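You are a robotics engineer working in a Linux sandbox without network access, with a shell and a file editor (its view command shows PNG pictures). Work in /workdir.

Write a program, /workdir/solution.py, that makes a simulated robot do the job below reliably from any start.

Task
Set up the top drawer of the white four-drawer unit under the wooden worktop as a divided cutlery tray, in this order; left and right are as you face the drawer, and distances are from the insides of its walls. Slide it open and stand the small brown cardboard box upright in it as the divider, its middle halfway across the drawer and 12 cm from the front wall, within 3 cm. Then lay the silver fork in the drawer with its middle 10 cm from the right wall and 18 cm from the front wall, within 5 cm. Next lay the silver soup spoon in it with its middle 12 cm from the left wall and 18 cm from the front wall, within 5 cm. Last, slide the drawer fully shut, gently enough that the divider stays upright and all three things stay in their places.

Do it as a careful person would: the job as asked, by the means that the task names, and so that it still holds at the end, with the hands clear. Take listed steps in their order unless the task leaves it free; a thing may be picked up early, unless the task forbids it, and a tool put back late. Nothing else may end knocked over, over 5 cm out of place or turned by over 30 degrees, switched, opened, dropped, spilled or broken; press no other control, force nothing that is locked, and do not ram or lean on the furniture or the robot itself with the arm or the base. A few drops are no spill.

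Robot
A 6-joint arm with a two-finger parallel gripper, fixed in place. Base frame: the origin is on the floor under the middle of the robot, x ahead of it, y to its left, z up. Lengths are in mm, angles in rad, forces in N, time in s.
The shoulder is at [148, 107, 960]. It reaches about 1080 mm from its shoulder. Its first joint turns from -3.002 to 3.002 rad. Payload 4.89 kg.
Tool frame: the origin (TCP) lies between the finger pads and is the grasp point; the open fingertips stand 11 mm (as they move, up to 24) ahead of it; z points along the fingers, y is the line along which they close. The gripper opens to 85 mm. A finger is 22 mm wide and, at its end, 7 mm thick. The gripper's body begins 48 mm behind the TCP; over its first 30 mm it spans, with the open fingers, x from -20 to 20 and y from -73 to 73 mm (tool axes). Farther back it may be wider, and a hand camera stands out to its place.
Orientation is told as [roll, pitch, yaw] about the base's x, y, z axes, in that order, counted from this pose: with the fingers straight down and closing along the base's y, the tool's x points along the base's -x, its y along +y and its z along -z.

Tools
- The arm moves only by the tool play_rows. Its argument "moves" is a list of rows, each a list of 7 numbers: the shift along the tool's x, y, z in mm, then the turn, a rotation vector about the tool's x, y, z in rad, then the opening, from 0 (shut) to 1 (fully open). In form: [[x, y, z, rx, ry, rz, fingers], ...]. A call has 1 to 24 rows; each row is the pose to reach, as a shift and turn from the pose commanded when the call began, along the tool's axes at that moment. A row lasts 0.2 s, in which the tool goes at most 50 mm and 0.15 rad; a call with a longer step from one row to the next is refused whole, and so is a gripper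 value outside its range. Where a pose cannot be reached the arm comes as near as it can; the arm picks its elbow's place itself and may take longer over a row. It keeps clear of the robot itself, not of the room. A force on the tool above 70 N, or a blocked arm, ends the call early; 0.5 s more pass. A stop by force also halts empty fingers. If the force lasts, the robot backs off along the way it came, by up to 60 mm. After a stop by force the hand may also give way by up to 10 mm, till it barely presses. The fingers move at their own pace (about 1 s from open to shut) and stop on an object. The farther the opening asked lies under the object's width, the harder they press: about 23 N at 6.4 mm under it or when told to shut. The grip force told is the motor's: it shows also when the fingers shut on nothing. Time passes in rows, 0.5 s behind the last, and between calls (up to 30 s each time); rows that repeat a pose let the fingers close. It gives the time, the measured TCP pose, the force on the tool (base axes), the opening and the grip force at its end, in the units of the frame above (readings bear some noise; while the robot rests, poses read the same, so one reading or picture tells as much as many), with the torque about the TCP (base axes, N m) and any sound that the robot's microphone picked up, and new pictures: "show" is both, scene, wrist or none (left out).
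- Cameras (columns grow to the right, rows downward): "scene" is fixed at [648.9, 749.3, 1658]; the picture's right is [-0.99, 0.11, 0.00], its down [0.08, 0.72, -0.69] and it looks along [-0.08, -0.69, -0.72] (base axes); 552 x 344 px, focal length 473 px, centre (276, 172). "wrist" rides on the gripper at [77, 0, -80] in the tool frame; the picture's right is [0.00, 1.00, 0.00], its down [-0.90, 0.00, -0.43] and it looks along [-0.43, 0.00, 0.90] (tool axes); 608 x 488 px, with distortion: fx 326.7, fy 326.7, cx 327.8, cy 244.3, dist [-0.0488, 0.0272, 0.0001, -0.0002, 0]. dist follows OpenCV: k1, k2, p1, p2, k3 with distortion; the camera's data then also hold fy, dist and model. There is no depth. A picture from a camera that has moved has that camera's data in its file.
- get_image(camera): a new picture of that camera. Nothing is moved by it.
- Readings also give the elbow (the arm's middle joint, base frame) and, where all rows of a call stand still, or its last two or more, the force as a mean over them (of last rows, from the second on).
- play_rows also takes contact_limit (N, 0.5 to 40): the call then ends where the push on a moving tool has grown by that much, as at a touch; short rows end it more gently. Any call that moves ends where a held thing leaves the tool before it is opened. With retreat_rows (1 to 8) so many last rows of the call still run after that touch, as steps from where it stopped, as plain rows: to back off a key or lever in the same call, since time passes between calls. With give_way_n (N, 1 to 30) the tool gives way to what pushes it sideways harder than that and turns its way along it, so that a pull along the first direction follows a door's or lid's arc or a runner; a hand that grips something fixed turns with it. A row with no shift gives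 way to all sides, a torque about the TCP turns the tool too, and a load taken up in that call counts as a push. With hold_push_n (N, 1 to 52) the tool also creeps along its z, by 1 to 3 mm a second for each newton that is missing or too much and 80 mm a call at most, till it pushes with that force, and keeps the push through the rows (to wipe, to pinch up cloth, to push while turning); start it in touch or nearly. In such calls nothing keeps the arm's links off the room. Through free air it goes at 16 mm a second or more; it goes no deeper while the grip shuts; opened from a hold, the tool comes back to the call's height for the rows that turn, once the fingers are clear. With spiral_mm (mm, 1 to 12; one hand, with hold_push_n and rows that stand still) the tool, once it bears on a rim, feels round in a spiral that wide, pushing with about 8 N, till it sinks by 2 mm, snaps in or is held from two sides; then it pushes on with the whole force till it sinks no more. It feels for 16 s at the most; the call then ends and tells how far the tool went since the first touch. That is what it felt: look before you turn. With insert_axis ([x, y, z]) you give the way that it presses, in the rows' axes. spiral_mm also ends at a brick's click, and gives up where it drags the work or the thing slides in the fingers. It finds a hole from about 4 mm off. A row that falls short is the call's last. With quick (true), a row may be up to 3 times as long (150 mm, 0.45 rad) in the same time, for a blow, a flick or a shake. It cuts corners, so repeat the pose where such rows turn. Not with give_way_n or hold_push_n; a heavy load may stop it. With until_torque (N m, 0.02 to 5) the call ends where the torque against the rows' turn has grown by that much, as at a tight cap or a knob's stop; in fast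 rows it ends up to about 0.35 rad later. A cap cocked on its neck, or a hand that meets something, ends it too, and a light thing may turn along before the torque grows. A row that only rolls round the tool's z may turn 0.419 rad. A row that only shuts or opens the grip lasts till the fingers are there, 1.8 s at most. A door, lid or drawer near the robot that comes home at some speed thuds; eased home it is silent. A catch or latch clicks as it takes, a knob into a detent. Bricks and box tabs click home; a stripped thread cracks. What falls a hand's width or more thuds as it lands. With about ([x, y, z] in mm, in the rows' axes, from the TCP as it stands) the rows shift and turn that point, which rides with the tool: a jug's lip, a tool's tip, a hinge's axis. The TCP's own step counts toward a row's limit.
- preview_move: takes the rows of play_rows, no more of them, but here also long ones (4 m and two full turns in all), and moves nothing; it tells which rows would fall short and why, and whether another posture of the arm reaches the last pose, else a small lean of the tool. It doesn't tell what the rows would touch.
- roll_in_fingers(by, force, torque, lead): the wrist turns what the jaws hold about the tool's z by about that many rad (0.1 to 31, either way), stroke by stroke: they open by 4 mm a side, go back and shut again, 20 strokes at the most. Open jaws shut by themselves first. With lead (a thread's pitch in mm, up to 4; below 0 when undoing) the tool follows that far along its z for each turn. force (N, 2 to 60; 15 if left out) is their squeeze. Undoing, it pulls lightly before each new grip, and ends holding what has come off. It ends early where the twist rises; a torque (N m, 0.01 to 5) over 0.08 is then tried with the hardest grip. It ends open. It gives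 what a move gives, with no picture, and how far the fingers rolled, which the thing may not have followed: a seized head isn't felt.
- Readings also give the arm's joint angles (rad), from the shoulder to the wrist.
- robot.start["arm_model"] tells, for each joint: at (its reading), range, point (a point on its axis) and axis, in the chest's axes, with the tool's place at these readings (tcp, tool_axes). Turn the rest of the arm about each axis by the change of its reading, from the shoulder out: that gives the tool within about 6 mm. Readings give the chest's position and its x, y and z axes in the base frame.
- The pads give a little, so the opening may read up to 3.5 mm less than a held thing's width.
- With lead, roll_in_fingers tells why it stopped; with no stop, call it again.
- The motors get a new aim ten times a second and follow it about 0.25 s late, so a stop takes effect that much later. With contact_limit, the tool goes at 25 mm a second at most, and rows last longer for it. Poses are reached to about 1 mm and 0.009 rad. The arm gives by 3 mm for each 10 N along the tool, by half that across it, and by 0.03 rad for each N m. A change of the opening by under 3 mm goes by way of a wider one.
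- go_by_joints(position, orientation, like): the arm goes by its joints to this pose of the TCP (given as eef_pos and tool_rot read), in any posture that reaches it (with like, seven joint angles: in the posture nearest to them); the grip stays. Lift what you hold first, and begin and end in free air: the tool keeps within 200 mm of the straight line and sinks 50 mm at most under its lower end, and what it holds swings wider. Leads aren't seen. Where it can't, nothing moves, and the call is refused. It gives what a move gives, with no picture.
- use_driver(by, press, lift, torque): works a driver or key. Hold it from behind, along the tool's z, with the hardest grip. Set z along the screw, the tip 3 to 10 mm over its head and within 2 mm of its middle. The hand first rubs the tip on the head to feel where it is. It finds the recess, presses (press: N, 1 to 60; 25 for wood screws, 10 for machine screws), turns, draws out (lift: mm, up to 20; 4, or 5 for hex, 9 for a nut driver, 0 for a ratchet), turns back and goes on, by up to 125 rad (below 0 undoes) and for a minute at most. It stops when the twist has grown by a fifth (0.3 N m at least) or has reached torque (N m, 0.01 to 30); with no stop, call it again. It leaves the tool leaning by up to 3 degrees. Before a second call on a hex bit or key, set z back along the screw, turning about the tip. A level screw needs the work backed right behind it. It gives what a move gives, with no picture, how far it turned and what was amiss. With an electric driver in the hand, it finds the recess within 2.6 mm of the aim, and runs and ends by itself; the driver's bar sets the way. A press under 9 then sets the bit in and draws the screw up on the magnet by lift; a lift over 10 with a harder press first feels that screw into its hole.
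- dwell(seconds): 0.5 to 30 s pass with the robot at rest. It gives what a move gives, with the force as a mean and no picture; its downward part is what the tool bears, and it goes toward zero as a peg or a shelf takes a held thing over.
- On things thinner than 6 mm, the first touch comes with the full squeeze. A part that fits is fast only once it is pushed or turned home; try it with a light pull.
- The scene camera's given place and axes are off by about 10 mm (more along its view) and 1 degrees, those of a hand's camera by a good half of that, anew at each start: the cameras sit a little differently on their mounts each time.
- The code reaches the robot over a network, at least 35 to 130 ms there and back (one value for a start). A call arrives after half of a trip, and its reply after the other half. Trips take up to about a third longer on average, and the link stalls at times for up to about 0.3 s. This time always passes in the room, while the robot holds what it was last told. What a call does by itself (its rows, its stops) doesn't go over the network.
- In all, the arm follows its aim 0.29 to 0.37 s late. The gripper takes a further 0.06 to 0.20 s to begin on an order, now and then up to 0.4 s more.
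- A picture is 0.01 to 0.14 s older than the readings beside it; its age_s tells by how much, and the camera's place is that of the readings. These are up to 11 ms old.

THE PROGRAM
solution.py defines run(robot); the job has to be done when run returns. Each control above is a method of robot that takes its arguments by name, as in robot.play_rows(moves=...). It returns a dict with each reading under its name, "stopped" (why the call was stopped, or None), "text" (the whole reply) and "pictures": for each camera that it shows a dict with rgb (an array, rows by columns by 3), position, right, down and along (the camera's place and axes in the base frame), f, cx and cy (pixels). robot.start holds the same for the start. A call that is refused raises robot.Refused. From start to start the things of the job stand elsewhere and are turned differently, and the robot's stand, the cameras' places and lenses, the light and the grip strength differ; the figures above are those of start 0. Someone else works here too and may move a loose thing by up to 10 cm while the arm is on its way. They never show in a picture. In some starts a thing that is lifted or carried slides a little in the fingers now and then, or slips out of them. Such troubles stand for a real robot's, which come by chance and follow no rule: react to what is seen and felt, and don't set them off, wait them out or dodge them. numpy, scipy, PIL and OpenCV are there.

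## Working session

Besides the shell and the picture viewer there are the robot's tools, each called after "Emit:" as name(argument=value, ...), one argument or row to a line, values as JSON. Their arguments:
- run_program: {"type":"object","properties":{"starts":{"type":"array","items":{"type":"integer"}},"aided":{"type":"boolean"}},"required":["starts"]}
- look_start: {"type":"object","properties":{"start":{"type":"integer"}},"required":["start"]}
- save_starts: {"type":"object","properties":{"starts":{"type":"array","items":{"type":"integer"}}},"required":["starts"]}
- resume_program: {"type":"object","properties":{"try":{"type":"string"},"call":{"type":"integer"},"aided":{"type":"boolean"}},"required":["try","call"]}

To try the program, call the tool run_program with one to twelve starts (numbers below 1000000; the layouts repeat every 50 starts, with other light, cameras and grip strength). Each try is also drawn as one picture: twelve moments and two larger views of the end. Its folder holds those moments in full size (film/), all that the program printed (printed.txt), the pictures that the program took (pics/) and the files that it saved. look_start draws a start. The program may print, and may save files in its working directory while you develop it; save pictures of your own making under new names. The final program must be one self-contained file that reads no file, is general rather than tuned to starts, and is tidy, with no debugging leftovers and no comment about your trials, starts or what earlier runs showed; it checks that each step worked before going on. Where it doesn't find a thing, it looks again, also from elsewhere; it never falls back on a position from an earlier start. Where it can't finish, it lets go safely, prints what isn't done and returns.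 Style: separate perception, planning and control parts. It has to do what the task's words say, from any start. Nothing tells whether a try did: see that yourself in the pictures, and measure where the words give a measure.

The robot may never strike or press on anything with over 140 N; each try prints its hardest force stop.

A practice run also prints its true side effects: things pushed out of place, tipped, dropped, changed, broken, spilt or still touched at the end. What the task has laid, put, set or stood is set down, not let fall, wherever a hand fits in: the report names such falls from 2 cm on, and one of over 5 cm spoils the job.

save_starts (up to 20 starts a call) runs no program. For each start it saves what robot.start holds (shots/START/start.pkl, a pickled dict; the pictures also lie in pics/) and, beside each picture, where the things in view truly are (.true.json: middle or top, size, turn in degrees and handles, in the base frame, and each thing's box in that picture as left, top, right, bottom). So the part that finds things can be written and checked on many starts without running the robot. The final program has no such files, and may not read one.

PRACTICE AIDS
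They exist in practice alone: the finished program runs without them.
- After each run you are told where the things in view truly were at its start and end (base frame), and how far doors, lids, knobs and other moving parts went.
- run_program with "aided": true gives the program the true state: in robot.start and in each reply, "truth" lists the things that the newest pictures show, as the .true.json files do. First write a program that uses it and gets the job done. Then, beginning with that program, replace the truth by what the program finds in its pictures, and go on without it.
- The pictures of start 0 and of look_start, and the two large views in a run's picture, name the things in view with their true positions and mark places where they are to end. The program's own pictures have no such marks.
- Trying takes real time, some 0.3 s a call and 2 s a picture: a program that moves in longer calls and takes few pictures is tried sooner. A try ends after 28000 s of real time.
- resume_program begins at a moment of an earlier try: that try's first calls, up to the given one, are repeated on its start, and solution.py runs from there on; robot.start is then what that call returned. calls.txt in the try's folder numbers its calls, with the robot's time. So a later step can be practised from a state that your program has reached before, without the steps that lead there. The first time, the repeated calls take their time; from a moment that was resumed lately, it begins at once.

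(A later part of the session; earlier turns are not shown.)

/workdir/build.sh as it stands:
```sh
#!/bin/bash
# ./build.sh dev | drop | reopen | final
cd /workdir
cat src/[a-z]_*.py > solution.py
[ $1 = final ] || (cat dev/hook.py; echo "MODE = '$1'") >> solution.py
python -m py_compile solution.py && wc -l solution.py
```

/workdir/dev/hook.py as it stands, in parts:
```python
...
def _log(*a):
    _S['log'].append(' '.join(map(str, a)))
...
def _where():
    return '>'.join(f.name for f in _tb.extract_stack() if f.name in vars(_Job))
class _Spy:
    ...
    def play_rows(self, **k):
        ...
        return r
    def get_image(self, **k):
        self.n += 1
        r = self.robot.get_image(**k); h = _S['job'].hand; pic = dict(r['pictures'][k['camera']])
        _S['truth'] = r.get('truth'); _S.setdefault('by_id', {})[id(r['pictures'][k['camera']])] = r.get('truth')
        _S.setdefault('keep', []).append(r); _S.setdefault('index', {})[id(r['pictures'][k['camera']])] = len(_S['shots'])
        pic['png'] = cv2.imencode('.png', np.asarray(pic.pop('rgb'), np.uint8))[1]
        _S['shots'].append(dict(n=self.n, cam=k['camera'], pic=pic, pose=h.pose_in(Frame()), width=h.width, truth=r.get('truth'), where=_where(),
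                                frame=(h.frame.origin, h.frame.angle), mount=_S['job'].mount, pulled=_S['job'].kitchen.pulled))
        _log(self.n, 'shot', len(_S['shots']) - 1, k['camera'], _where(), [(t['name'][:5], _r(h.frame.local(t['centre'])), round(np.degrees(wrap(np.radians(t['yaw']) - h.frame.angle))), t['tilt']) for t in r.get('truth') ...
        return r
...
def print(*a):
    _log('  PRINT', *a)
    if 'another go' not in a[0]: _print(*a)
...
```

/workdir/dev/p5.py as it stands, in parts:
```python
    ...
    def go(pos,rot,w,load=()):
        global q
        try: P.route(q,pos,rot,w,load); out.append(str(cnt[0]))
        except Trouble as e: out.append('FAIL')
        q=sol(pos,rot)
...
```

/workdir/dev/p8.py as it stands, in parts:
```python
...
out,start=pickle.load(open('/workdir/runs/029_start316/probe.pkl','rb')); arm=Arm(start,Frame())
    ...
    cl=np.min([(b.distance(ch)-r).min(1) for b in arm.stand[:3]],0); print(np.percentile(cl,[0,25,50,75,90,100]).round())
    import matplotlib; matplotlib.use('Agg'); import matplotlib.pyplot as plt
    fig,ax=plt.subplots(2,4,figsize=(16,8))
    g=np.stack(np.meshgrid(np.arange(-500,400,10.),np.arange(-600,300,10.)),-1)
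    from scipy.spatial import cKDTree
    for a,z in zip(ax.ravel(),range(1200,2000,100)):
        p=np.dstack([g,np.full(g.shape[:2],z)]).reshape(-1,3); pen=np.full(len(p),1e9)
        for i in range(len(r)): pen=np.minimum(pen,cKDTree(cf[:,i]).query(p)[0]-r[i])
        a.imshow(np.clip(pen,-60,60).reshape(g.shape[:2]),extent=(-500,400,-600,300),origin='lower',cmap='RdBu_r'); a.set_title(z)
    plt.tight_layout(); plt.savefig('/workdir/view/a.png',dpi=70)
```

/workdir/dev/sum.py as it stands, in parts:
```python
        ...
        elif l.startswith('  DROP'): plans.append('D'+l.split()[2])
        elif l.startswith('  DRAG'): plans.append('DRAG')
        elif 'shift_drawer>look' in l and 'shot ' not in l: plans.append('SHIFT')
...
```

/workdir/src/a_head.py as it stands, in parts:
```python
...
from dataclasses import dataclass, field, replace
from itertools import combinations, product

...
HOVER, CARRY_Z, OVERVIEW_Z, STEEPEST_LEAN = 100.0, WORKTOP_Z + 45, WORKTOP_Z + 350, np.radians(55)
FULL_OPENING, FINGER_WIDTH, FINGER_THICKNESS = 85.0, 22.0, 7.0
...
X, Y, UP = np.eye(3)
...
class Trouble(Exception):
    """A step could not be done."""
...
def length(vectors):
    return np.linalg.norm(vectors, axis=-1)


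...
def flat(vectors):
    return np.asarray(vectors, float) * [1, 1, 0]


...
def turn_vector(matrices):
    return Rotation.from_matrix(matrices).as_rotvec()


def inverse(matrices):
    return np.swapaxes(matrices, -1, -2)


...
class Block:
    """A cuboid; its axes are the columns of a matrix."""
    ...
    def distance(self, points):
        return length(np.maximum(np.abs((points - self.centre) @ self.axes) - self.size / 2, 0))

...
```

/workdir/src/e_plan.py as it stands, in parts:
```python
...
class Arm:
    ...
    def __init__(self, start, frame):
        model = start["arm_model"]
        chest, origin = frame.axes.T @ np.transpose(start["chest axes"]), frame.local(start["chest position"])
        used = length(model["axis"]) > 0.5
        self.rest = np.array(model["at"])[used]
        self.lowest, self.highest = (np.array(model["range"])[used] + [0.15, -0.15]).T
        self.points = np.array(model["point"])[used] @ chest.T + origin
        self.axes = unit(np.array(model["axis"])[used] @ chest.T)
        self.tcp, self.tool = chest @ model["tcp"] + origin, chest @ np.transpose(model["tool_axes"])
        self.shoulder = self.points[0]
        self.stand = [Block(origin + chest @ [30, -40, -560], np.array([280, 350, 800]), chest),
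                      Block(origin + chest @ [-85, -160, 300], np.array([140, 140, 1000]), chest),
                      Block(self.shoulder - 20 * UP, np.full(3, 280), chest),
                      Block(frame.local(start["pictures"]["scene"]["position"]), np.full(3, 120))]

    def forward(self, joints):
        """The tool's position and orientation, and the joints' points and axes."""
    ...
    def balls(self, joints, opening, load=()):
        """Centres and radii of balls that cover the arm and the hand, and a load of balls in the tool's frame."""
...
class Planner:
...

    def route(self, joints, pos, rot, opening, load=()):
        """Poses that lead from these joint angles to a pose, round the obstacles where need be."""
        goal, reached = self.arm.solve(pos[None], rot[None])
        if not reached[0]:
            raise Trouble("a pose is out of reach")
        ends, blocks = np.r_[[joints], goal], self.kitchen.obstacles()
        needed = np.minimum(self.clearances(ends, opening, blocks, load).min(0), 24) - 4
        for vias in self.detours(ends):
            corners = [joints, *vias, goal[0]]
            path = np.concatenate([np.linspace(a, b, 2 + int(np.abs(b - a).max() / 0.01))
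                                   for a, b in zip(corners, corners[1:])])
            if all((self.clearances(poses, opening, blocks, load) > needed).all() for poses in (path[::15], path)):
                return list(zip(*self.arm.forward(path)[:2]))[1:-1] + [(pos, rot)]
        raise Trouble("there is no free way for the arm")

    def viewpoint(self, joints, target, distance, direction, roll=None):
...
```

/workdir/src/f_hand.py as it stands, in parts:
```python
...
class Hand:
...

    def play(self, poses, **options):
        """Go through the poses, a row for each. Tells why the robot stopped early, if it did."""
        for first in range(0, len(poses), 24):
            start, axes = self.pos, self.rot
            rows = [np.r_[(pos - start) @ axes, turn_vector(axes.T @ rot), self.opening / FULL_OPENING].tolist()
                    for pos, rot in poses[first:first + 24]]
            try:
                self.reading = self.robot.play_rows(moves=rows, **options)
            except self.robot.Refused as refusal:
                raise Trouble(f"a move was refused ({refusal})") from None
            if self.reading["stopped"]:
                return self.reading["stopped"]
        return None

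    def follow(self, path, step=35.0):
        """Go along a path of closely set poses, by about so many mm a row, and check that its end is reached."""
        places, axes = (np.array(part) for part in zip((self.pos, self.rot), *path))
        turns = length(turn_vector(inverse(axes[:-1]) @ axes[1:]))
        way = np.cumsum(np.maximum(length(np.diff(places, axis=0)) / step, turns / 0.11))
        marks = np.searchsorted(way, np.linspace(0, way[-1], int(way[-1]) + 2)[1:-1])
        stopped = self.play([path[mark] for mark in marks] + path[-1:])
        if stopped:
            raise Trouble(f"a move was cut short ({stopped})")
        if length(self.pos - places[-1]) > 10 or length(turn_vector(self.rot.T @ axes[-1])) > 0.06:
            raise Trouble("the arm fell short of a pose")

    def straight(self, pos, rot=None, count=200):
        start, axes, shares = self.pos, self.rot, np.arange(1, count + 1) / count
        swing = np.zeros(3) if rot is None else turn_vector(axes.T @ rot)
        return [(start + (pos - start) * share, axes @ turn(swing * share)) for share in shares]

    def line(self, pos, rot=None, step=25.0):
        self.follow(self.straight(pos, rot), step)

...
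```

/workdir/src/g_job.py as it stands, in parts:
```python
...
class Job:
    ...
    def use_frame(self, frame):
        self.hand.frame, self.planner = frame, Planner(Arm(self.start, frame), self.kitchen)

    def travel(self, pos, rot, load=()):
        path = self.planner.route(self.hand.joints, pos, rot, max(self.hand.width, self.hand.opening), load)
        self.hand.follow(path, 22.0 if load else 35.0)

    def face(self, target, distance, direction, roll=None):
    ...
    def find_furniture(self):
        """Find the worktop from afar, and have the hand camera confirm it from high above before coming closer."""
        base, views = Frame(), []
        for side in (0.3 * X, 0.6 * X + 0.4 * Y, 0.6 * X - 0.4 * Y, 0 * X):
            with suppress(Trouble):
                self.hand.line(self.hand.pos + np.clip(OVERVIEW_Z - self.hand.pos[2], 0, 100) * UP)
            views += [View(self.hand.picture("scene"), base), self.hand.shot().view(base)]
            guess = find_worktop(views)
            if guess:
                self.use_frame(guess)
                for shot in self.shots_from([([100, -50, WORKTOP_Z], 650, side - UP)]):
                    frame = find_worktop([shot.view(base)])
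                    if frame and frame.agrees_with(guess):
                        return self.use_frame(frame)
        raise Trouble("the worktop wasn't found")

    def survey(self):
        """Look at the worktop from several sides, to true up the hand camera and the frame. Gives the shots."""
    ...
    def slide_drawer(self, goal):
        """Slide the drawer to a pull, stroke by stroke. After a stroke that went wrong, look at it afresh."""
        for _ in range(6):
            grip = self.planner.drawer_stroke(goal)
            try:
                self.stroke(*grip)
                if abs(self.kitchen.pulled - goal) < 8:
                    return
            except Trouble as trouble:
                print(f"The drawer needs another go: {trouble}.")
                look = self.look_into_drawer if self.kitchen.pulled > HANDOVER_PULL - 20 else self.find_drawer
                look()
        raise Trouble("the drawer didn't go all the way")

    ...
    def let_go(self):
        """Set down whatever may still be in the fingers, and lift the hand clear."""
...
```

```bash
cd /workdir/dev && python - <<'E'
s=open('p8.py').read()
i=s.index("    import matplotlib")
s=s[:i]+'''    g=np.stack(np.meshgrid(np.arange(-500,400,10.),np.arange(-600,300,10.)),-1)
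    from scipy.spatial import cKDTree
    trees=[cKDTree(cf[:,i]) for i in range(len(r))]; ims=[]
    for z in range(1300,2100,100):
        p=np.dstack([g,np.full(g.shape[:2],z)]).reshape(-1,3); pen=np.full(len(p),1e9)
        for i in range(len(r)): pen=np.minimum(pen,trees[i].query(p)[0]-r[i])
        im=cv2.applyColorMap(np.uint8(np.clip(pen*2+128,0,255)).reshape(g.shape[:2])[::-1],cv2.COLORMAP_JET); im=cv2.resize(im,None,fx=3,fy=3,interpolation=0)
        for x in range(-400,400,100):
            for y in range(-500,300,100): cv2.circle(im,(int((x+500)*.3),int((300-y)*.3)),2 if x==0==y else 1,(255,255,255),-1)
        cv2.putText(im,str(z),(5,15),0,.5,(255,255,255)); ims.append(im)
    cv2.imwrite('/workdir/view/a.png',np.vstack([np.hstack(ims[:4]),np.hstack(ims[4:])]))
'''
open('p8.py','w').write(s)
E
python p8.py
```

```text
Counter({"the arm would meet the robot's body": 228, 'ok': 164, 'joint 6 at its end (1 is at the shoulder)': 15, "the arm can't take that pose from this posture": 8, 'joint 3 at its end (1 is at the shoulder)': 4, 'the arm is stretched': 1}) 7264 227
[-80. -67. -37.  10.  38. 167.]
```

View /workdir/view/a.png

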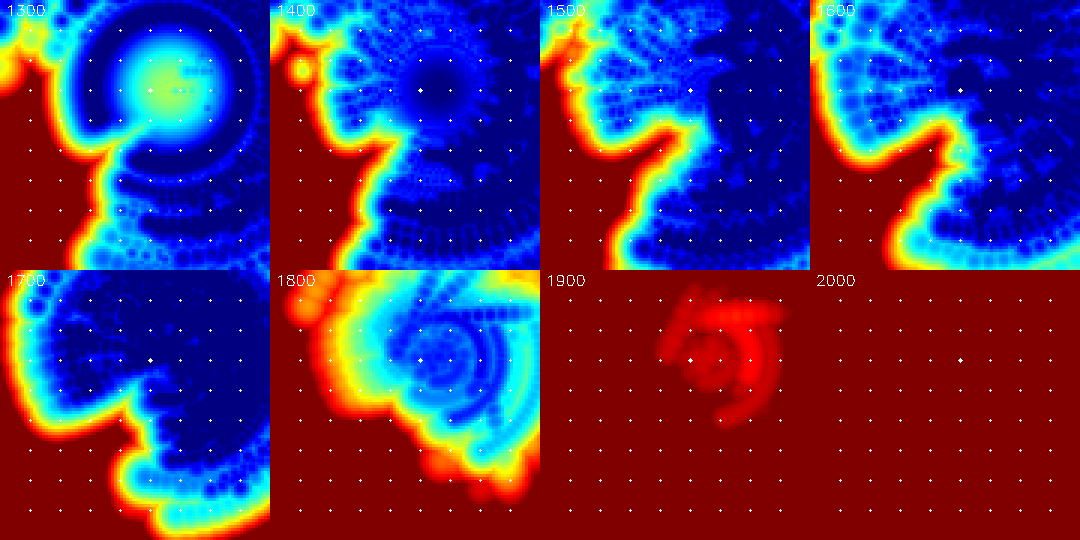

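```bash
cd /workdir/dev && cat > /tmp/t.py <<'E'
import sys; sys.path.insert(0,'/workdir/dev')
from p8 import *
cf,r=arm.balls(free,85.);ch,_=arm.balls(hit,85.)
print(start['chest position'],start['chest axes'])
def ev(blocks):
    h=np.min([(b.distance(ch)-r).min(1) for b in blocks],0); f=np.min([(b.distance(cf)-r).min(1) for b in blocks],0)
    return h,f
B=lambda c,s: Block(np.array(c,float)+[0,0,960],np.array(s,float))
for pole,head in [(B([-85,-160,300],[140,140,1000]),B([-60,-180,610],[200,220,200])),(B([-90,-165,250],[90,90,900]),B([-60,-180,610],[200,220,200])),(B([-90,-165,250],[90,90,900]),B([-50,-175,600],[200,220,200])),(B([-90,-165,250],[70,70,900]),B([-50,-170,600],[180,200,180]))]:
    h,f=ev([pole,head,arm.stand[0],arm.stand[2]]); print(np.sort(h)[-12:].round(),np.percentile(h,[10,50]).round(),(f<0).mean().round(3),(f<20).mean().round(3))
k=np.argsort(h)[-6:]; print(hit[k].round(2))
E
python /tmp/t.py
```

```text
[0.1, -0.2, 960.0] [[1.0, 0.0002, 0.0], [-0.0002, 1.0, 0.0], [0.0, 0.0, 1.0]]
[ 71.  78.  84. 116. 120. 146. 158. 159. 164. 165. 166. 167.] [-80. -53.] 0.208 0.337
[ 78.  83. 113. 116. 120. 146. 158. 163. 164. 165. 166. 167.] [-61. -33.] 0.137 0.286
[ 73.  78. 109. 113. 115. 146. 158. 161. 164. 165. 166. 167.] [-62. -36.] 0.177 0.413
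[ 79.  85. 120. 120. 121. 146. 158. 164. 165. 166. 167. 169.] [-55. -25.] 0.118 0.275
[[-1.23 -0.7   0.7  -0.19  1.2  -1.96]
 [-1.28 -0.65  0.51 -0.44  1.44 -1.41]
 [-0.89 -0.55  0.48 -0.17  1.52  0.51]
 [-1.39 -0.65  0.49 -0.41  1.39 -0.76]
 [-0.98 -0.55  0.5  -0.3   1.28 -1.6 ]
 [-0.79 -0.5   0.43 -0.3   1.21  0.59]]
```

```bash
cd /workdir/dev && cat >> /tmp/t.py <<'E'
pos,rot,pts,_=arm.forward(hit); wr=length(flat(pts[:,4]-arm.shoulder))
for pole,head in [(B([-90,-165,250],[100,100,900]),B([-60,-180,610],[200,220,200]))]:
    h,f=ev([pole,head,arm.stand[0],arm.stand[2]]); k=np.argsort(h)[::-1][:45]
    print([(int(h[i]),int(wr[i])) for i in k])
E
python /tmp/t.py | tail -1
```

```text
[(167, 278), (166, 345), (165, 283), (163, 339), (163, 266), (157, 303), (146, 281), (120, 239), (116, 252), (111, 375), (83, 387), (77, 226), (59, 224), (58, 213), (53, 225), (47, 448), (40, 226), (36, 301), (34, 341), (34, 395), (33, 418), (30, 391), (22, 202), (17, 136), (16, 172), (15, 213), (14, 372), (14, 244), (14, 324), (14, 334), (14, 335), (14, 267), (14, 292), (14, 360), (14, 243), (14, 334), (13, 327), (13, 304), (13, 363), (13, 234), (13, 348), (13, 361), (12, 354), (12, 342), (12, 143)]
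```

```bash
cd /workdir/dev && cat >> /tmp/t.py <<'E'
for i in k[12:45:2]:
    dp=pole.distance(ch[i])-r; dh=head.distance(ch[i])-r
    print(int(h[i]),'pole' if dp.min()<dh.min() else 'head',np.minimum(dp,dh).argmin()-len(r),ch[i][np.minimum(dp,dh).argmin()].round(),hit[i].round(2)[:4])
E
python /tmp/t.py | tail -17
```

```text
59 head -2 [-106.   69. 1666.] [-0.36 -0.7   0.94  0.18]
53 head -2 [-109.   64. 1666.] [-0.32 -0.7   0.94  0.19]
40 head -6 [  42.   14. 1384.] [ 2.16  0.05  0.37 -0.19]
34 head -6 [  46.    7. 1385.] [2.23 0.03 0.84 1.21]
33 head -6 [  48.    4. 1385.] [2.19 0.03 1.73 1.47]
22 head -2 [ -88.   33. 1676.] [-0.17 -0.65  0.92 -0.15]
16 head -6 [  69.  -41. 1383.] [ 1.95 -0.1   0.49  0.42]
14 head -6 [  67.  -44. 1383.] [ 1.88 -0.1   1.74  1.08]
14 head -6 [  53.  -85. 1376.] [ 1.57 -0.2   1.52  0.89]
14 head -6 [  51.  -85. 1376.] [ 1.55 -0.2   1.78  1.32]
14 head -6 [  51.  -85. 1376.] [ 1.55 -0.2   1.27  0.65]
14 head -6 [  50.  -84. 1376.] [ 1.54 -0.2   1.03  0.43]
13 head -6 [  49.  -84. 1376.] [ 1.53 -0.2   1.56  0.96]
13 head -6 [  66.  -51. 1382.] [ 1.83 -0.12  1.83  1.7 ]
13 head -6 [  65.  -50. 1382.] [ 1.8  -0.12  1.37  1.34]
12 head -6 [  64.  -58. 1381.] [ 1.77 -0.13  1.9   1.58]
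12 head -5 [  31.   -3. 1493.] [ 0.32 -0.15  0.45 -0.07]
```

```bash
cd /workdir && python - <<'E'
p='src/e_plan.py'; s=open(p).read()
s=s.replace('''                      Block(origin + chest @ [-85, -160, 300], np.array([140, 140, 1000]), chest),
''','''                      Block(origin + chest @ [-90, -165, 250], np.array([100, 100, 900]), chest),
                      Block(origin + chest @ [-60, -180, 610], np.array([200, 220, 200]), chest),
''')
s=s.replace('''    def route(self, joints, pos, rot, opening, load=()):
        """Poses that lead from these joint angles to a pose, round the obstacles where need be."""''','''    def routes(self, joints, pos, rot, opening, load=()):
        """Paths of poses that lead from these joint angles to a pose and keep off the obstacles, the shortest first."""''')
s=s.replace('''                return list(zip(*self.arm.forward(path)[:2]))[1:-1] + [(pos, rot)]
        raise Trouble("there is no free way for the arm")
''','''                yield list(zip(*self.arm.forward(path)[:2]))[1:-1] + [(pos, rot)]
''')
open(p,'w').write(s)
p='src/f_hand.py'; s=open(p).read()
s=s.replace('''    def play(self, poses, **options):
        """Go through the poses, a row for each. Tells why the robot stopped early, if it did."""
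        for first in range(0, len(poses), 24):
            start, axes = self.pos, self.rot
            rows = [np.r_[(pos - start) @ axes, turn_vector(axes.T @ rot), self.opening / FULL_OPENING].tolist()
                    for pos, rot in poses[first:first + 24]]
            try:
                self.reading = self.robot.play_rows(moves=rows, **options)
''','''    def rows(self, poses):
        start, axes = self.pos, self.rot
        return [np.r_[(pos - start) @ axes, turn_vector(axes.T @ rot), self.opening / FULL_OPENING].tolist()
                for pos, rot in poses]

    def can_follow(self, path):
        """Whether the robot itself finds a path in reach and clear of its own body."""
        try:
            reply = self.robot.preview_move(moves=self.rows(path[::-(len(path) // 24 + 1)][::-1]))
        except self.robot.Refused:
            return False
        return "fall short" not in reply["text"]

    def play(self, poses, **options):
        """Go through the poses, a row for each. Tells why the robot stopped early, if it did."""
        for first in range(0, len(poses), 24):
            try:
                self.reading = self.robot.play_rows(moves=self.rows(poses[first:first + 24]), **options)
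''')
open(p,'w').write(s)
p='src/g_job.py'; s=open(p).read()
s=s.replace('''        path = self.planner.route(self.hand.joints, pos, rot, max(self.hand.width, self.hand.opening), load)
        self.hand.follow(path, 22.0 if load else 35.0)
''','''        paths = self.planner.routes(self.hand.joints, pos, rot, max(self.hand.width, self.hand.opening), load)
        path = next(filter(self.hand.can_follow, islice(paths, 40)), None)
        if path is None:
            raise Trouble("there is no free way for the arm")
        self.hand.follow(path, 22.0 if load else 35.0)
''')
s=s.replace('''            with suppress(Trouble):
                self.hand.line(self.hand.pos + np.clip(OVERVIEW_Z - self.hand.pos[2], 0, 100) * UP)
            views +=''','''            views +=''')
s=s.replace('''                        return self.use_frame(frame)
        raise Trouble("the worktop wasn't found")''','''                        return self.use_frame(frame)
            with suppress(Trouble):
                self.hand.line(self.hand.pos + np.clip(OVERVIEW_Z - self.hand.pos[2], 0, 100) * UP)
        raise Trouble("the worktop wasn't found")''')
open(p,'w').write(s)
p='src/a_head.py'; s=open(p).read()
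s=s.replace("from itertools import combinations, product","from itertools import combinations, islice, product")
open(p,'w').write(s)
p='dev/hook.py'; s=open(p).read()
s=s.replace('''    def get_image(self, **k):''','''    def preview_move(self, **k):
        self.n += 1
        try: r = self.robot.preview_move(**k)
        except self.Refused as e:
            _log('  PREVIEW refused', _where(), str(e)[:150]); raise
        if 'fall short' in r['text']: _log('  PREVIEW', _where(), len(k['moves']), r['text'][:200])
        return r
    def get_image(self, **k):''')
open(p,'w').write(s)
s=open('dev/sum.py').read()
s=s.replace("        elif l.startswith('  DRAG')","        elif l.startswith('  PREVIEW'): plans.append('pv')\n        elif 'out of reach, appr' in l: plans.append('SHORT')\n        elif l.startswith('  DRAG')")
open('dev/sum.py','w').write(s)
E
sed -i 's/P.route(q,pos,rot,w,load)/next(P.routes(q,pos,rot,w,load))/; s/except Trouble as e: out.append/except (Trouble,StopIteration) as e: out.append/' dev/p5.py; grep -n "route\|carrying\|transfer" dev/p1.py dev/p2.py | cut -c1-160; cat dev/p1.py | head -30 | cut -c1-200
```

```text
from lib import *
def desc(g,t):
    y=g.rot[:,1]; return f"l{np.degrees(np.arccos(min(1,-g.rot[2,2]))):.0f}r{np.degrees(np.arcsin(abs(y[2]))):.0f}s{np.degrees(np.arcsin(abs(unit(flat(y))@t.lengthwise))):.0f}".replace('r0','').replac
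for s in (map(int,sys.argv[1:]) if sys.argv[1:] else range(50)):
    d,T=truth.load(s); f=true_frame(s); K=Kitchen(0,true_things(T.values(),f),True); P=Planner(Arm(d,f),K)
    out=[]; t0=time.time(); far=P.longest_pull()
    try:
        for goal in (WORKING_PULL,far,WORKING_PULL,0):
            for n in range(5):
                if abs(K.pulled-goal)<8: break
                _,_,w,p=P.drawer_stroke(goal); K.slide_to(p); out.append(f"{'H' if w<15 else 'P'}{p:.0f}")
            if goal==WORKING_PULL and len(out)<4 and not any('[' in o for o in out):
                for k in (BOX,FORK,SPOON):
                    if k not in K.things: out.append('?'); continue
                    for n in range(4):
                        t=K.things[k]; r=P.next_move(P.arm.rest,t)
                        if r is None: out.append(f'{k.name} FAIL'); break
                        out.append(f"[{k.name[0]} {desc(r[0],t)}]"); K.things[k]=r[2]
                        if K.in_place(r[2]): break
    except Trouble as e: out.append(f'TROUBLE {e} far={far}')
    print(s,''.join(out),flush=True)
```

```bash
cd /workdir/dev && (python p1.py $(seq 0 24) > /tmp/o1 2>&1 & python p1.py $(seq 25 49) > /tmp/o2 2>&1; wait); cat /tmp/o1 /tmp/o2 | grep -c .; grep -h "FAIL\|TROUBLE\|Error" /tmp/o1 /tmp/o2; sed -n '1p;13p' /tmp/o1; cd ..; ./build.sh dev
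```

```text
50
7 H135P370[b l0][f l20][s l30]P445P450TROUBLE the drawer is out of reach far=460.0
28 H135P370[b l0][f l10][s l30]P445P451TROUBLE the drawer is out of reach far=460.0
47 H135P370[b l0][f l0][s l30]P438P443TROUBLE the drawer is out of reach far=460.0
0 H370[b l0][f l10][s l20]H460H370H0
12 H370[b l20r20][f l49s60][f l20][s l10]H460H370H0
1683 solution.py
```

Emit:
run_program(
  starts=[316,300,301,302,303,304,305,306,307,308,309,310],
  aided=true,
)

```text
start 316: the program ran to its end; ended at 247 s after 157 calls; force stops 0; side effects: none; picture: runs/030_start316/film.png
truly, at the start (base frame, mm): top drawer middle [734.0, -747.0, 778.0], slid to 0.0 (shut 0.0, open 475.0); stock cube box middle [566.0, -831.0, 946.0], turned -135.0 degrees; fork middle [583.0, -643.0, 921.0], turned -157.0 degrees; soup spoon middle [418.0, -811.0, 919.0], turned 119.0 degrees
truly, at the end (base frame, mm): top drawer middle [734.0, -747.0, 778.0], slid to 0.0 (shut 0.0, open 475.0)
truly, parts that move: top drawer slides from 0 (shut) to 475 (open) mm: 0 at the start, 0 to 366.8 on the way, 0 at the end; kettle switch turns from 0 (shut) to 14 (open) degrees: 0 at the start, 0 to 0 on the way, 0 at the end; second drawer slides from 0 (shut) to 475 (open) mm: 0 at the start, 0 to 0 on the way, 0 at the end; third drawer slides from 0 (shut) to 475 (open) mm: 0 at the start, 0 to 0 on the way, 0 at the end
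The cutlery tray is set up and the drawer is shut.

start 300: the program ran to its end; ended at 286 s after 174 calls; force stops 0; side effects: none; picture: runs/030_start300/film.png
truly, at the start (base frame, mm): top drawer middle [1017.0, -181.0, 778.0], slid to 0.0 (shut 0.0, open 475.0); stock cube box middle [840.0, -151.0, 946.0], turned -135.0 degrees; fork middle [916.0, -102.0, 921.0], turned -45.0 degrees; soup spoon middle [867.0, -360.0, 919.0], turned -139.0 degrees
truly, at the end (base frame, mm): top drawer middle [1017.0, -181.0, 778.0], slid to 0.0 (shut 0.0, open 475.0)
truly, parts that move: top drawer slides from 0 (shut) to 475 (open) mm: 0 at the start, 0 to 370.6 on the way, 0 at the end; kettle switch turns from 0 (shut) to 14 (open) degrees: 0 at the start, 0 to 0 on the way, 0 at the end; second drawer slides from 0 (shut) to 475 (open) mm: 0 at the start, 0 to 0 on the way, 0 at the end; third drawer slides from 0 (shut) to 475 (open) mm: 0 at the start, 0 to 0 on the way, 0 at the end
The cutlery tray is set up and the drawer is shut.

start 301: the program ran to its end; ended at 227 s after 105 calls; force stops 0; side effects: none; picture: runs/030_start301/film.png
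truly, at the start (base frame, mm): top drawer middle [946.0, -393.0, 778.0], slid to 0.0 (shut 0.0, open 475.0); stock cube box middle [714.0, -389.0, 946.0], turned -135.0 degrees; fork middle [752.0, -279.0, 921.0], turned 53.0 degrees; soup spoon middle [750.0, -455.0, 919.0], turned -124.0 degrees
truly, at the end (base frame, mm): top drawer middle [946.0, -393.0, 778.0], slid to -0.0 (shut 0.0, open 475.0)
truly, parts that move: top drawer slides from 0 (shut) to 475 (open) mm: 0 at the start, 0 to 370.5 on the way, -0 at the end; kettle switch turns from 0 (shut) to 14 (open) degrees: 0 at the start, 0 to 0 on the way, 0 at the end; second drawer slides from 0 (shut) to 475 (open) mm: 0 at the start, 0 to 0 on the way, 0 at the end; third drawer slides from 0 (shut) to 475 (open) mm: 0 at the start, 0 to 0 on the way, 0 at the end
The cutlery tray is set up and the drawer is shut.

start 302: the program ran to its end; ended at 399 s after 350 calls; force stops 0; side effects: none; picture: runs/030_start302/film.png
truly, at the start (base frame, mm): top drawer middle [805.0, -464.0, 778.0], slid to 0.0 (shut 0.0, open 475.0); stock cube box middle [652.0, -543.0, 946.0], turned -135.0 degrees; fork middle [723.0, -445.0, 921.0], turned 139.0 degrees; soup spoon middle [608.0, -684.0, 919.0], turned 131.0 degrees
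truly, at the end (base frame, mm): top drawer middle [805.0, -464.0, 778.0], slid to 0.0 (shut 0.0, open 475.0)
truly, parts that move: top drawer slides from 0 (shut) to 475 (open) mm: 0 at the start, 0 to 367.8 on the way, 0 at the end; kettle switch turns from 0 (shut) to 14 (open) degrees: 0 at the start, 0 to 0 on the way, 0 at the end; kettle lid turns from 0 (shut) to 82 (open) degrees: -0 at the start, -0 to -0 on the way, -0 at the end; second drawer slides from 0 (shut) to 475 (open) mm: 0 at the start, 0 to 0 on the way, 0 at the end; third drawer slides from 0 (shut) to 475 (open) mm: 0 at the start, 0 to 0 on the way, 0 at the end
The cutlery tray is set up and the drawer is shut.

start 303: the program ran to its end; ended at 264 s after 119 calls; force stops 0; side effects: none; picture: runs/030_start303/film.png
truly, at the start (base frame, mm): top drawer middle [946.0, -393.0, 778.0], slid to 0.0 (shut 0.0, open 475.0); stock cube box middle [764.0, -471.0, 946.0], turned -135.0 degrees; fork middle [902.0, -355.0, 921.0], turned -126.0 degrees; soup spoon middle [780.0, -655.0, 919.0], turned 105.0 degrees
truly, at the end (base frame, mm): top drawer middle [946.0, -393.0, 778.0], slid to 0.0 (shut 0.0, open 475.0)
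truly, parts that move: top drawer slides from 0 (shut) to 475 (open) mm: 0 at the start, 0 to 371.2 on the way, 0 at the end; kettle switch turns from 0 (shut) to 14 (open) degrees: 0 at the start, 0 to 0 on the way, 0 at the end; second drawer slides from 0 (shut) to 475 (open) mm: 0 at the start, 0 to 0 on the way, 0 at the end; third drawer slides from 0 (shut) to 475 (open) mm: 0 at the start, 0 to 0 on the way, 0 at the end; tap spout turns from 0 (shut) to 60 (open) degrees: 0 at the start, 0 to 0 on the way, 0 at the end
The cutlery tray is set up and the drawer is shut.

start 304: the program ran to its end; ended at 49 s after 258 calls; force stops 0; side effects: none; picture: runs/030_start304/film.png
truly, at the start (base frame, mm): top drawer middle [997.0, 441.0, 778.0], slid to 0.0 (shut 0.0, open 475.0); stock cube box middle [892.0, 242.0, 946.0], turned -90.0 degrees; fork middle [921.0, 394.0, 921.0], turned -122.0 degrees; soup spoon middle [990.0, 114.0, 919.0], turned -160.0 degrees
truly, at the end (base frame, mm): top drawer middle [997.0, 441.0, 778.0], slid to 0.0 (shut 0.0, open 475.0); stock cube box middle [892.0, 242.0, 946.0], turned -90.0 degrees; fork middle [921.0, 394.0, 921.0], turned -122.0 degrees; soup spoon middle [990.0, 114.0, 919.0], turned -160.0 degrees; kettle switch middle [1094.0, 542.0, 948.0], turned to 0.0 degrees (shut 0.0, open 14.0); kettle middle [1190.0, 566.0, 1024.0], turned -90.0 degrees
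truly, parts that move: top drawer slides from 0 (shut) to 475 (open) mm: 0 at the start, 0 to 0 on the way, 0 at the end; kettle switch turns from 0 (shut) to 14 (open) degrees: 0 at the start, 0 to 0 on the way, 0 at the end
Stopped: the drawer wasn't found. Not done: finding the drawer and the things, opening the drawer, standing the box in it, laying the fork in it, laying the spoon in it, shutting the drawer.

start 305: the program ran to its end; ended at 266 s after 169 calls; force stops 0; side effects: none; picture: runs/030_start305/film.png
truly, at the start (base frame, mm): top drawer middle [997.0, -159.0, 778.0], slid to 0.0 (shut 0.0, open 475.0); stock cube box middle [860.0, -329.0, 946.0], turned -90.0 degrees; fork middle [819.0, -173.0, 921.0], turned -30.0 degrees; soup spoon middle [984.0, -400.0, 919.0], turned 80.0 degrees
truly, at the end (base frame, mm): top drawer middle [997.0, -159.0, 778.0], slid to 0.0 (shut 0.0, open 475.0)
truly, parts that move: top drawer slides from 0 (shut) to 475 (open) mm: 0 at the start, 0 to 369.8 on the way, 0 at the end; kettle switch turns from 0 (shut) to 14 (open) degrees: 0 at the start, 0 to 0 on the way, 0 at the end; kettle lid turns from 0 (shut) to 82 (open) degrees: -0 at the start, -0 to -0 on the way, -0 at the end; second drawer slides from 0 (shut) to 475 (open) mm: 0 at the start, 0 to 0 on the way, 0 at the end; third drawer slides from 0 (shut) to 475 (open) mm: 0 at the start, 0 to 0 on the way, 0 at the end
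The cutlery tray is set up and the drawer is shut.

start 306: the program ran to its end; ended at 316 s after 144 calls; force stops 0; side effects: none; picture: runs/030_start306/film.png
truly, at the start (base frame, mm): top drawer middle [946.0, -464.0, 778.0], slid to 0.0 (shut 0.0, open 475.0); stock cube box middle [828.0, -511.0, 946.0], turned -135.0 degrees; fork middle [810.0, -399.0, 921.0], turned 37.0 degrees; soup spoon middle [826.0, -698.0, 919.0], turned -176.0 degrees
truly, at the end (base frame, mm): top drawer middle [946.0, -464.0, 778.0], slid to 0.0 (shut 0.0, open 475.0)
truly, parts that move: top drawer slides from 0 (shut) to 475 (open) mm: 0 at the start, 0 to 370.5 on the way, 0 at the end; kettle switch turns from 0 (shut) to 14 (open) degrees: 0 at the start, 0 to 0 on the way, 0 at the end; second drawer slides from 0 (shut) to 475 (open) mm: 0 at the start, 0 to 0 on the way, 0 at the end; third drawer slides from 0 (shut) to 475 (open) mm: 0 at the start, 0 to 0 on the way, 0 at the end
The cutlery tray is set up and the drawer is shut.

start 307: the program ran to its end; ended at 362 s after 216 calls; force stops 0; side effects: none; picture: runs/030_start307/film.png
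truly, at the start (base frame, mm): top drawer middle [997.0, 41.0, 778.0], slid to 0.0 (shut 0.0, open 475.0); stock cube box middle [812.0, -158.0, 946.0], turned -90.0 degrees; fork middle [942.0, 21.0, 921.0], turned -76.0 degrees; soup spoon middle [1072.0, -230.0, 919.0], turned -5.0 degrees
truly, at the end (base frame, mm): top drawer middle [997.0, 41.0, 778.0], slid to 0.0 (shut 0.0, open 475.0)
truly, parts that move: top drawer slides from 0 (shut) to 475 (open) mm: 0 at the start, 0 to 368 on the way, 0 at the end; kettle switch turns from 0 (shut) to 14 (open) degrees: 0 at the start, 0 to 0 on the way, 0 at the end; kettle lid turns from 0 (shut) to 82 (open) degrees: -0 at the start, -0 to -0 on the way, -0 at the end; second drawer slides from 0 (shut) to 475 (open) mm: 0 at the start, 0 to 0 on the way, 0 at the end; third drawer slides from 0 (shut) to 475 (open) mm: 0 at the start, 0 to 0 on the way, 0 at the end
The cutlery tray is set up and the drawer is shut.

start 308: the program ran to its end; ended at 324 s after 206 calls; force stops 0; side effects: none; picture: runs/030_start308/film.png
truly, at the start (base frame, mm): top drawer middle [1017.0, -606.0, 778.0], slid to 0.0 (shut 0.0, open 475.0); stock cube box middle [861.0, -550.0, 946.0], turned -135.0 degrees; fork middle [935.0, -542.0, 921.0], turned -132.0 degrees; soup spoon middle [680.0, -701.0, 919.0], turned 140.0 degrees
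truly, at the end (base frame, mm): top drawer middle [1017.0, -606.0, 778.0], slid to 0.0 (shut 0.0, open 475.0)
truly, parts that move: top drawer slides from 0 (shut) to 475 (open) mm: 0 at the start, 0 to 370.2 on the way, 0 at the end; kettle switch turns from 0 (shut) to 14 (open) degrees: 0 at the start, 0 to 0 on the way, 0 at the end; second drawer slides from 0 (shut) to 475 (open) mm: 0 at the start, 0 to 0 on the way, 0 at the end; third drawer slides from 0 (shut) to 475 (open) mm: 0 at the start, 0 to 0 on the way, 0 at the end; kettle lid turns from 0 (shut) to 82 (open) degrees: -0 at the start, -0 to -0 on the way, -0 at the end
The cutlery tray is set up and the drawer is shut.

start 309: the program ran to its end; ended at 281 s after 127 calls; force stops 0; side effects: none; picture: runs/030_start309/film.png
truly, at the start (base frame, mm): top drawer middle [1047.0, 291.0, 778.0], slid to 0.0 (shut 0.0, open 475.0); stock cube box middle [898.0, 176.0, 946.0], turned -90.0 degrees; fork middle [1012.0, 267.0, 921.0], turned -78.0 degrees; soup spoon middle [1073.0, -9.0, 919.0], turned -140.0 degrees
truly, at the end (base frame, mm): top drawer middle [1047.0, 291.0, 778.0], slid to -0.0 (shut 0.0, open 475.0)
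truly, parts that move: top drawer slides from 0 (shut) to 475 (open) mm: 0 at the start, 0 to 369.5 on the way, -0 at the end; kettle switch turns from 0 (shut) to 14 (open) degrees: 0 at the start, 0 to 0 on the way, 0 at the end; second drawer slides from 0 (shut) to 475 (open) mm: 0 at the start, 0 to 0 on the way, 0 at the end; third drawer slides from 0 (shut) to 475 (open) mm: 0 at the start, 0 to 0 on the way, 0 at the end; tap spout turns from 0 (shut) to 60 (open) degrees: 0 at the start, 0 to 0 on the way, 0 at the end
The cutlery tray is set up and the drawer is shut.

start 310: the program ran to its end; ended at 237 s after 119 calls; force stops 0; side effects: none; picture: runs/030_start310/film.png
truly, at the start (base frame, mm): top drawer middle [1097.0, -59.0, 778.0], slid to 0.0 (shut 0.0, open 475.0); stock cube box middle [987.0, -228.0, 946.0], turned -90.0 degrees; fork middle [925.0, -93.0, 921.0], turned -152.0 degrees; soup spoon middle [917.0, -356.0, 919.0], turned -23.0 degrees
truly, at the end (base frame, mm): top drawer middle [1097.0, -59.0, 778.0], slid to 0.0 (shut 0.0, open 475.0)
truly, parts that move: top drawer slides from 0 (shut) to 475 (open) mm: 0 at the start, 0 to 370.4 on the way, 0 at the end; kettle switch turns from 0 (shut) to 14 (open) degrees: 0 at the start, 0 to 0 on the way, 0 at the end; kettle lid turns from 0 (shut) to 82 (open) degrees: -0 at the start, -0 to -0 on the way, -0 at the end; second drawer slides from 0 (shut) to 475 (open) mm: 0 at the start, 0 to 0 on the way, 0 at the end; third drawer slides from 0 (shut) to 475 (open) mm: 0 at the start, 0 to 0 on the way, 0 at the end
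The cutlery tray is set up and the drawer is shut.
```

```bash
cd /workdir; python dev/sum.py 030
```

```text
030_300 [0.1,-0.2,0.0]0.14 sh23 cpu43 b0 f10 pv pv pv pv pv pv pv pv pv pv pv pv pv pv pv pv pv pv pv pv pv pv pv pv pv pv pv pv pv pv pv pv pv pv pv pv pv pv pv pv ! s10 ! s0 | b(-1,1,795,t0) f(-1,-0,770,t0) s(2,-1,769,t13) | e7
030_301 [1.0,-1.9,0.0]0.1 sh19 cpu27 b0 f0 s0 | b(-2,1,795,t0) f(1,-0,770,t0) s(-2,0,769,t0) | e4
030_302 [0.2,0.8,0.0]-0.08 sh33 cpu54 pv pv pv pv pv pv pv pv pv pv pv pv pv pv pv pv pv pv pv pv pv pv pv pv pv pv pv pv pv pv pv pv pv pv pv pv pv pv pv pv pv pv pv pv pv pv pv pv pv pv pv pv pv pv pv pv pv pv pv pv pv pv pv pv pv pv pv pv pv pv pv pv pv pv pv pv pv pv pv pv b0 f0 ! f0 ! f0 s10 ! s0 ! s0 pv pv pv pv pv pv pv pv pv pv pv pv pv pv pv pv pv pv pv pv pv pv pv pv pv pv pv pv pv pv pv pv pv pv pv pv pv pv pv pv pv pv pv pv pv pv pv pv pv pv pv pv pv pv pv pv pv pv pv pv pv pv pv pv pv pv pv pv pv pv pv pv pv pv pv pv pv pv pv pv | b(-0,0,795,t0) f(1,0,770,t0) s(-2,-1,769,t17) | e5
030_303 [1.0,-0.1,0.0]0.04 sh23 cpu32 b0 f30s12 ! f0 s30 | b(4,0,795,t0) f(-0,1,770,t0) s(1,0,769,t0) | e5
030_304 [0.7,19.3,0.0]0.05 sh7 cpu11 pv pv pv pv pv pv pv pv pv pv pv pv pv pv pv pv pv pv pv pv pv pv pv pv pv pv pv pv pv pv pv pv pv pv pv pv pv pv pv pv pv pv pv pv pv pv pv pv pv pv pv pv pv pv pv pv pv pv pv pv pv pv pv pv pv pv pv pv pv pv pv pv pv pv pv pv pv pv pv pv pv pv pv pv pv pv pv pv pv pv pv pv pv pv pv pv pv pv pv pv pv pv pv pv pv pv pv pv pv pv pv pv pv pv pv pv pv pv pv pv pv pv pv pv pv pv pv pv pv pv pv pv pv pv pv pv pv pv pv pv pv pv pv pv pv pv pv pv pv pv pv pv pv pv pv pv pv pv pv pv pv pv pv pv pv pv pv pv pv pv pv pv pv pv pv pv pv pv pv pv pv pv pv pv pv pv pv pv pv pv pv pv pv pv pv pv pv pv pv pv pv pv pv pv pv pv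 pv pv pv pv pv pv pv pv pv pv pv pv pv pv pv pv pv pv pv pv pv pv pv pv pv pv pv pv pv pv pv pv pv pv ! | b(-48,-213,946,t0) f(-84,63,921,t0) s(-6,-441,919,t0) | e0
030_305 [1.4,-0.0,0.0]-0.08 sh24 cpu40 pv pv pv pv pv pv pv pv pv pv pv pv pv pv pv pv pv pv pv pv pv pv pv pv pv pv pv pv pv pv pv pv pv pv pv pv pv pv pv pv b10 f0 s38s36 s0 | b(-3,-0,795,t0) f(-0,-0,770,t0) s(-1,-0,769,t13) | e5
030_306 [0.5,-0.5,0.0]-0.0 sh25 cpu42 b20r20 f0 ! f0 s44s12 s0 | b(1,-0,795,t0) f(0,-0,770,t0) s(0,-1,769,t17) | e4
030_307 [-0.3,-1.0,0.0]-0.0 sh31 cpu47 b0 f20 ! f0 ! f0 pv pv pv pv pv pv pv pv pv pv pv pv pv pv pv pv pv pv pv pv pv pv pv pv pv pv pv pv pv pv pv pv pv pv pv pv pv pv pv pv s38 s0 | b(0,-0,795,t0) f(-1,0,770,t0) s(0,1,769,t0) | e5
030_308 [2.1,0.2,0.0]-0.1 sh32 cpu47 pv pv pv pv pv pv pv pv pv pv pv pv pv pv pv pv pv pv pv pv pv pv pv pv pv pv pv pv pv pv pv pv pv pv pv pv pv pv pv pv b30r30 f49s36 f30 ! f30s12 ! f30 s20 | b(-2,0,795,t0) f(-6,0,770,t0) s(-2,-0,769,t0) | e5
030_309 [0.7,-1.1,0.0]-0.01 sh23 cpu35 b10 f30s48 s30s12 ! s30 | b(-2,0,795,t0) f(-1,0,770,t0) s(-1,-1,769,t17) | e4
030_310 [0.8,-0.3,0.0]-0.0 sh19 cpu30 b20r20 f10 s20 | b(0,-1,795,t0) f(-3,1,770,t0) s(-2,0,769,t0) | e5
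030_316 [1.5,-0.7,0.0]0.09 sh19 cpu33 pv pv pv pv pv pv pv pv pv pv pv pv pv pv pv pv pv pv pv pv pv pv pv pv pv pv pv pv pv pv pv pv pv pv pv pv pv pv pv pv b22r20 f0 s10 | b(-0,1,795,t0) f(-2,-1,770,t0) s(0,0,769,t0) | e4
```

```bash
cd /workdir && for d in runs/030_*; do grep -h PREVIEW $d/log.txt | awk 'NR%40==1' | sed -E "s/^  PREVIEW//; s/shots_from>face>travel//" | cut -c1-250 | sed "s/^/${d##*start} /"; done; python - <<'E'
s=open('dev/sum.py').read()
s=s.replace("plans.append('pv')","plans.append('pv') if plans[-1:]!=['pv'] else 0")
open('dev/sum.py','w').write(s)
E
```

```text
300  put_away>have_a_go>move>move>travel 24 would fall short: row 15 (row 15: joint 6 at its end (1 is at the shoulder); short by 15.0 mm and 3.211 rad; another posture of the arm reaches the last pose)
302  look_round>survey> 24 would fall short: row 24 (row 24: joint 3 at its end (1 is at the shoulder); short by 19.0 mm and 5.603 rad; another posture of the arm reaches the last pose)
302  look_round>survey> 23 would fall short: row 20, 21, 22, 23 (row 20: joint 6 at its end (1 is at the shoulder); short by 4.0 mm and 1.972 rad; another posture of the arm reaches the last pose)
302  put_away>have_a_go>find>search> 23 would fall short: row 23 (row 23: joint 6 at its end (1 is at the shoulder); short by 2.0 mm and 2.88 rad; another posture of the arm reaches the last pose)
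302  put_away>have_a_go>find>search> 24 would fall short: row 21, 22, 23, 24 (row 21: joint 6 at its end (1 is at the shoulder); short by 4.0 mm and 3.054 rad; another posture of the arm reaches the last pose)
304  look_round>survey> 23 would fall short: row 23 (row 23: joint 3 at its end (1 is at the shoulder); short by 4.0 mm and 5.445 rad; another posture of the arm reaches the last pose)
304  look_round>survey> 23 would fall short: row 15, 16, 17, 18, 19, 20, 21, 22, 23 (row 15: joint 3 at its end (1 is at the shoulder); short by 5.0 mm and 5.882 rad; another posture of the arm reaches the last pose)
304  look_round>find_drawer> 24 would fall short: row 21, 22, 23, 24 (row 21: joint 6 at its end (1 is at the shoulder); short by 7.0 mm and 2.618 rad; another posture of the arm reaches the last pose)
304  look_round>find_drawer> 23 would fall short: row 21, 22, 23 (row 21: joint 6 at its end (1 is at the shoulder); short by 8.0 mm and 2.513 rad; another posture of the arm reaches the last pose)
304  look_round>find_drawer> 24 would fall short: row 21, 22, 23, 24 (row 21: joint 6 at its end (1 is at the shoulder); short by 9.0 mm and 2.513 rad; another posture of the arm reaches the last pose)
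304  look_round>find_drawer> 23 would fall short: row 21, 22, 23 (row 21: joint 6 at its end (1 is at the shoulder); short by 7.0 mm and 2.496 rad; another posture of the arm reaches the last pose)
305  look_round>survey> 24 would fall short: row 21, 22, 23, 24 (row 21: joint 6 at its end (1 is at the shoulder); short by 3.0 mm and 1.92 rad; another posture of the arm reaches the last pose)
307  put_away>have_a_go>find>search> 23 would fall short: row 23 (row 23: joint 6 at its end (1 is at the shoulder); short by 2.0 mm and 2.81 rad; another posture of the arm reaches the last pose)
308  look_round>survey> 24 would fall short: row 19, 20, 21, 22, 23, 24 (row 19: joint 3 at its end (1 is at the shoulder); short by 13.0 mm and 5.76 rad; another posture of the arm reaches the last pose)
316  look_round>survey> 24 would fall short: row 24 (row 24: joint 3 at its end (1 is at the shoulder); short by 10.0 mm and 5.707 rad; another posture of the arm reaches the last pose)
```

```bash
cd /workdir && python - <<'E'
p='src/f_hand.py'; s=open(p).read()
i=s.index('    def can_follow'); j=s.index('    def play(')
s=s[:i]+'''    def paced(self, path, step):
        """Of a path of closely set poses, one for each row of about so many mm."""
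        places, axes = (np.array(part) for part in zip((self.pos, self.rot), *path))
        turns = length(turn_vector(inverse(axes[:-1]) @ axes[1:]))
        way = np.cumsum(np.maximum(length(np.diff(places, axis=0)) / step, turns / 0.11))
        return [path[mark] for mark in np.searchsorted(way, np.linspace(0, way[-1], int(way[-1]) + 2)[1:-1])] + path[-1:]

    def can_set_out(self, path):
        """Whether the robot finds the beginning of a path clear of its own body."""
        return "robot's body" not in self.robot.preview_move(moves=self.rows(self.paced(path, 35.0)[:24]))["text"]

'''+s[j:]
i=s.index('        """Go along a path of closely set'); j=s.index('    def straight')
s=s[:i]+'''        """Go along a path, and check that its end is reached."""
        stopped, (pos, rot) = self.play(self.paced(path, step)), path[-1]
        if stopped:
            raise Trouble(f"a move was cut short ({stopped})")
        if length(self.pos - pos) > 10 or length(turn_vector(self.rot.T @ rot)) > 0.06:
            raise Trouble("the arm fell short of a pose")

'''+s[j:]
open(p,'w').write(s)
E
sed -i 's/self.hand.can_follow/self.hand.can_set_out/' src/g_job.py; ./build.sh dev; awk 'length>120{print FILENAME": "FNR}' src/*.py
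```

```text
1682 solution.py
src/f_hand.py: 48
```

```bash
cd /workdir && python - <<'E'
p='src/f_hand.py'; s=open(p).read()
s=s.replace('''        return [path[mark] for mark in np.searchsorted(way, np.linspace(0, way[-1], int(way[-1]) + 2)[1:-1])] + path[-1:]
''','''        marks = np.searchsorted(way, np.linspace(0, way[-1], int(way[-1]) + 2)[1:-1])
        return [path[mark] for mark in marks] + path[-1:]
''')
open(p,'w').write(s)
p='src/g_job.py'; s=open(p).read()
s=s.replace('''        except Trouble as trouble:
            with suppress(Trouble):
                job.let_go()''','''        except (Trouble, robot.Refused) as trouble:
            with suppress(Trouble):
                job.let_go()''')
open(p,'w').write(s)
E
./build.sh dev
```

```text
1683 solution.py
```

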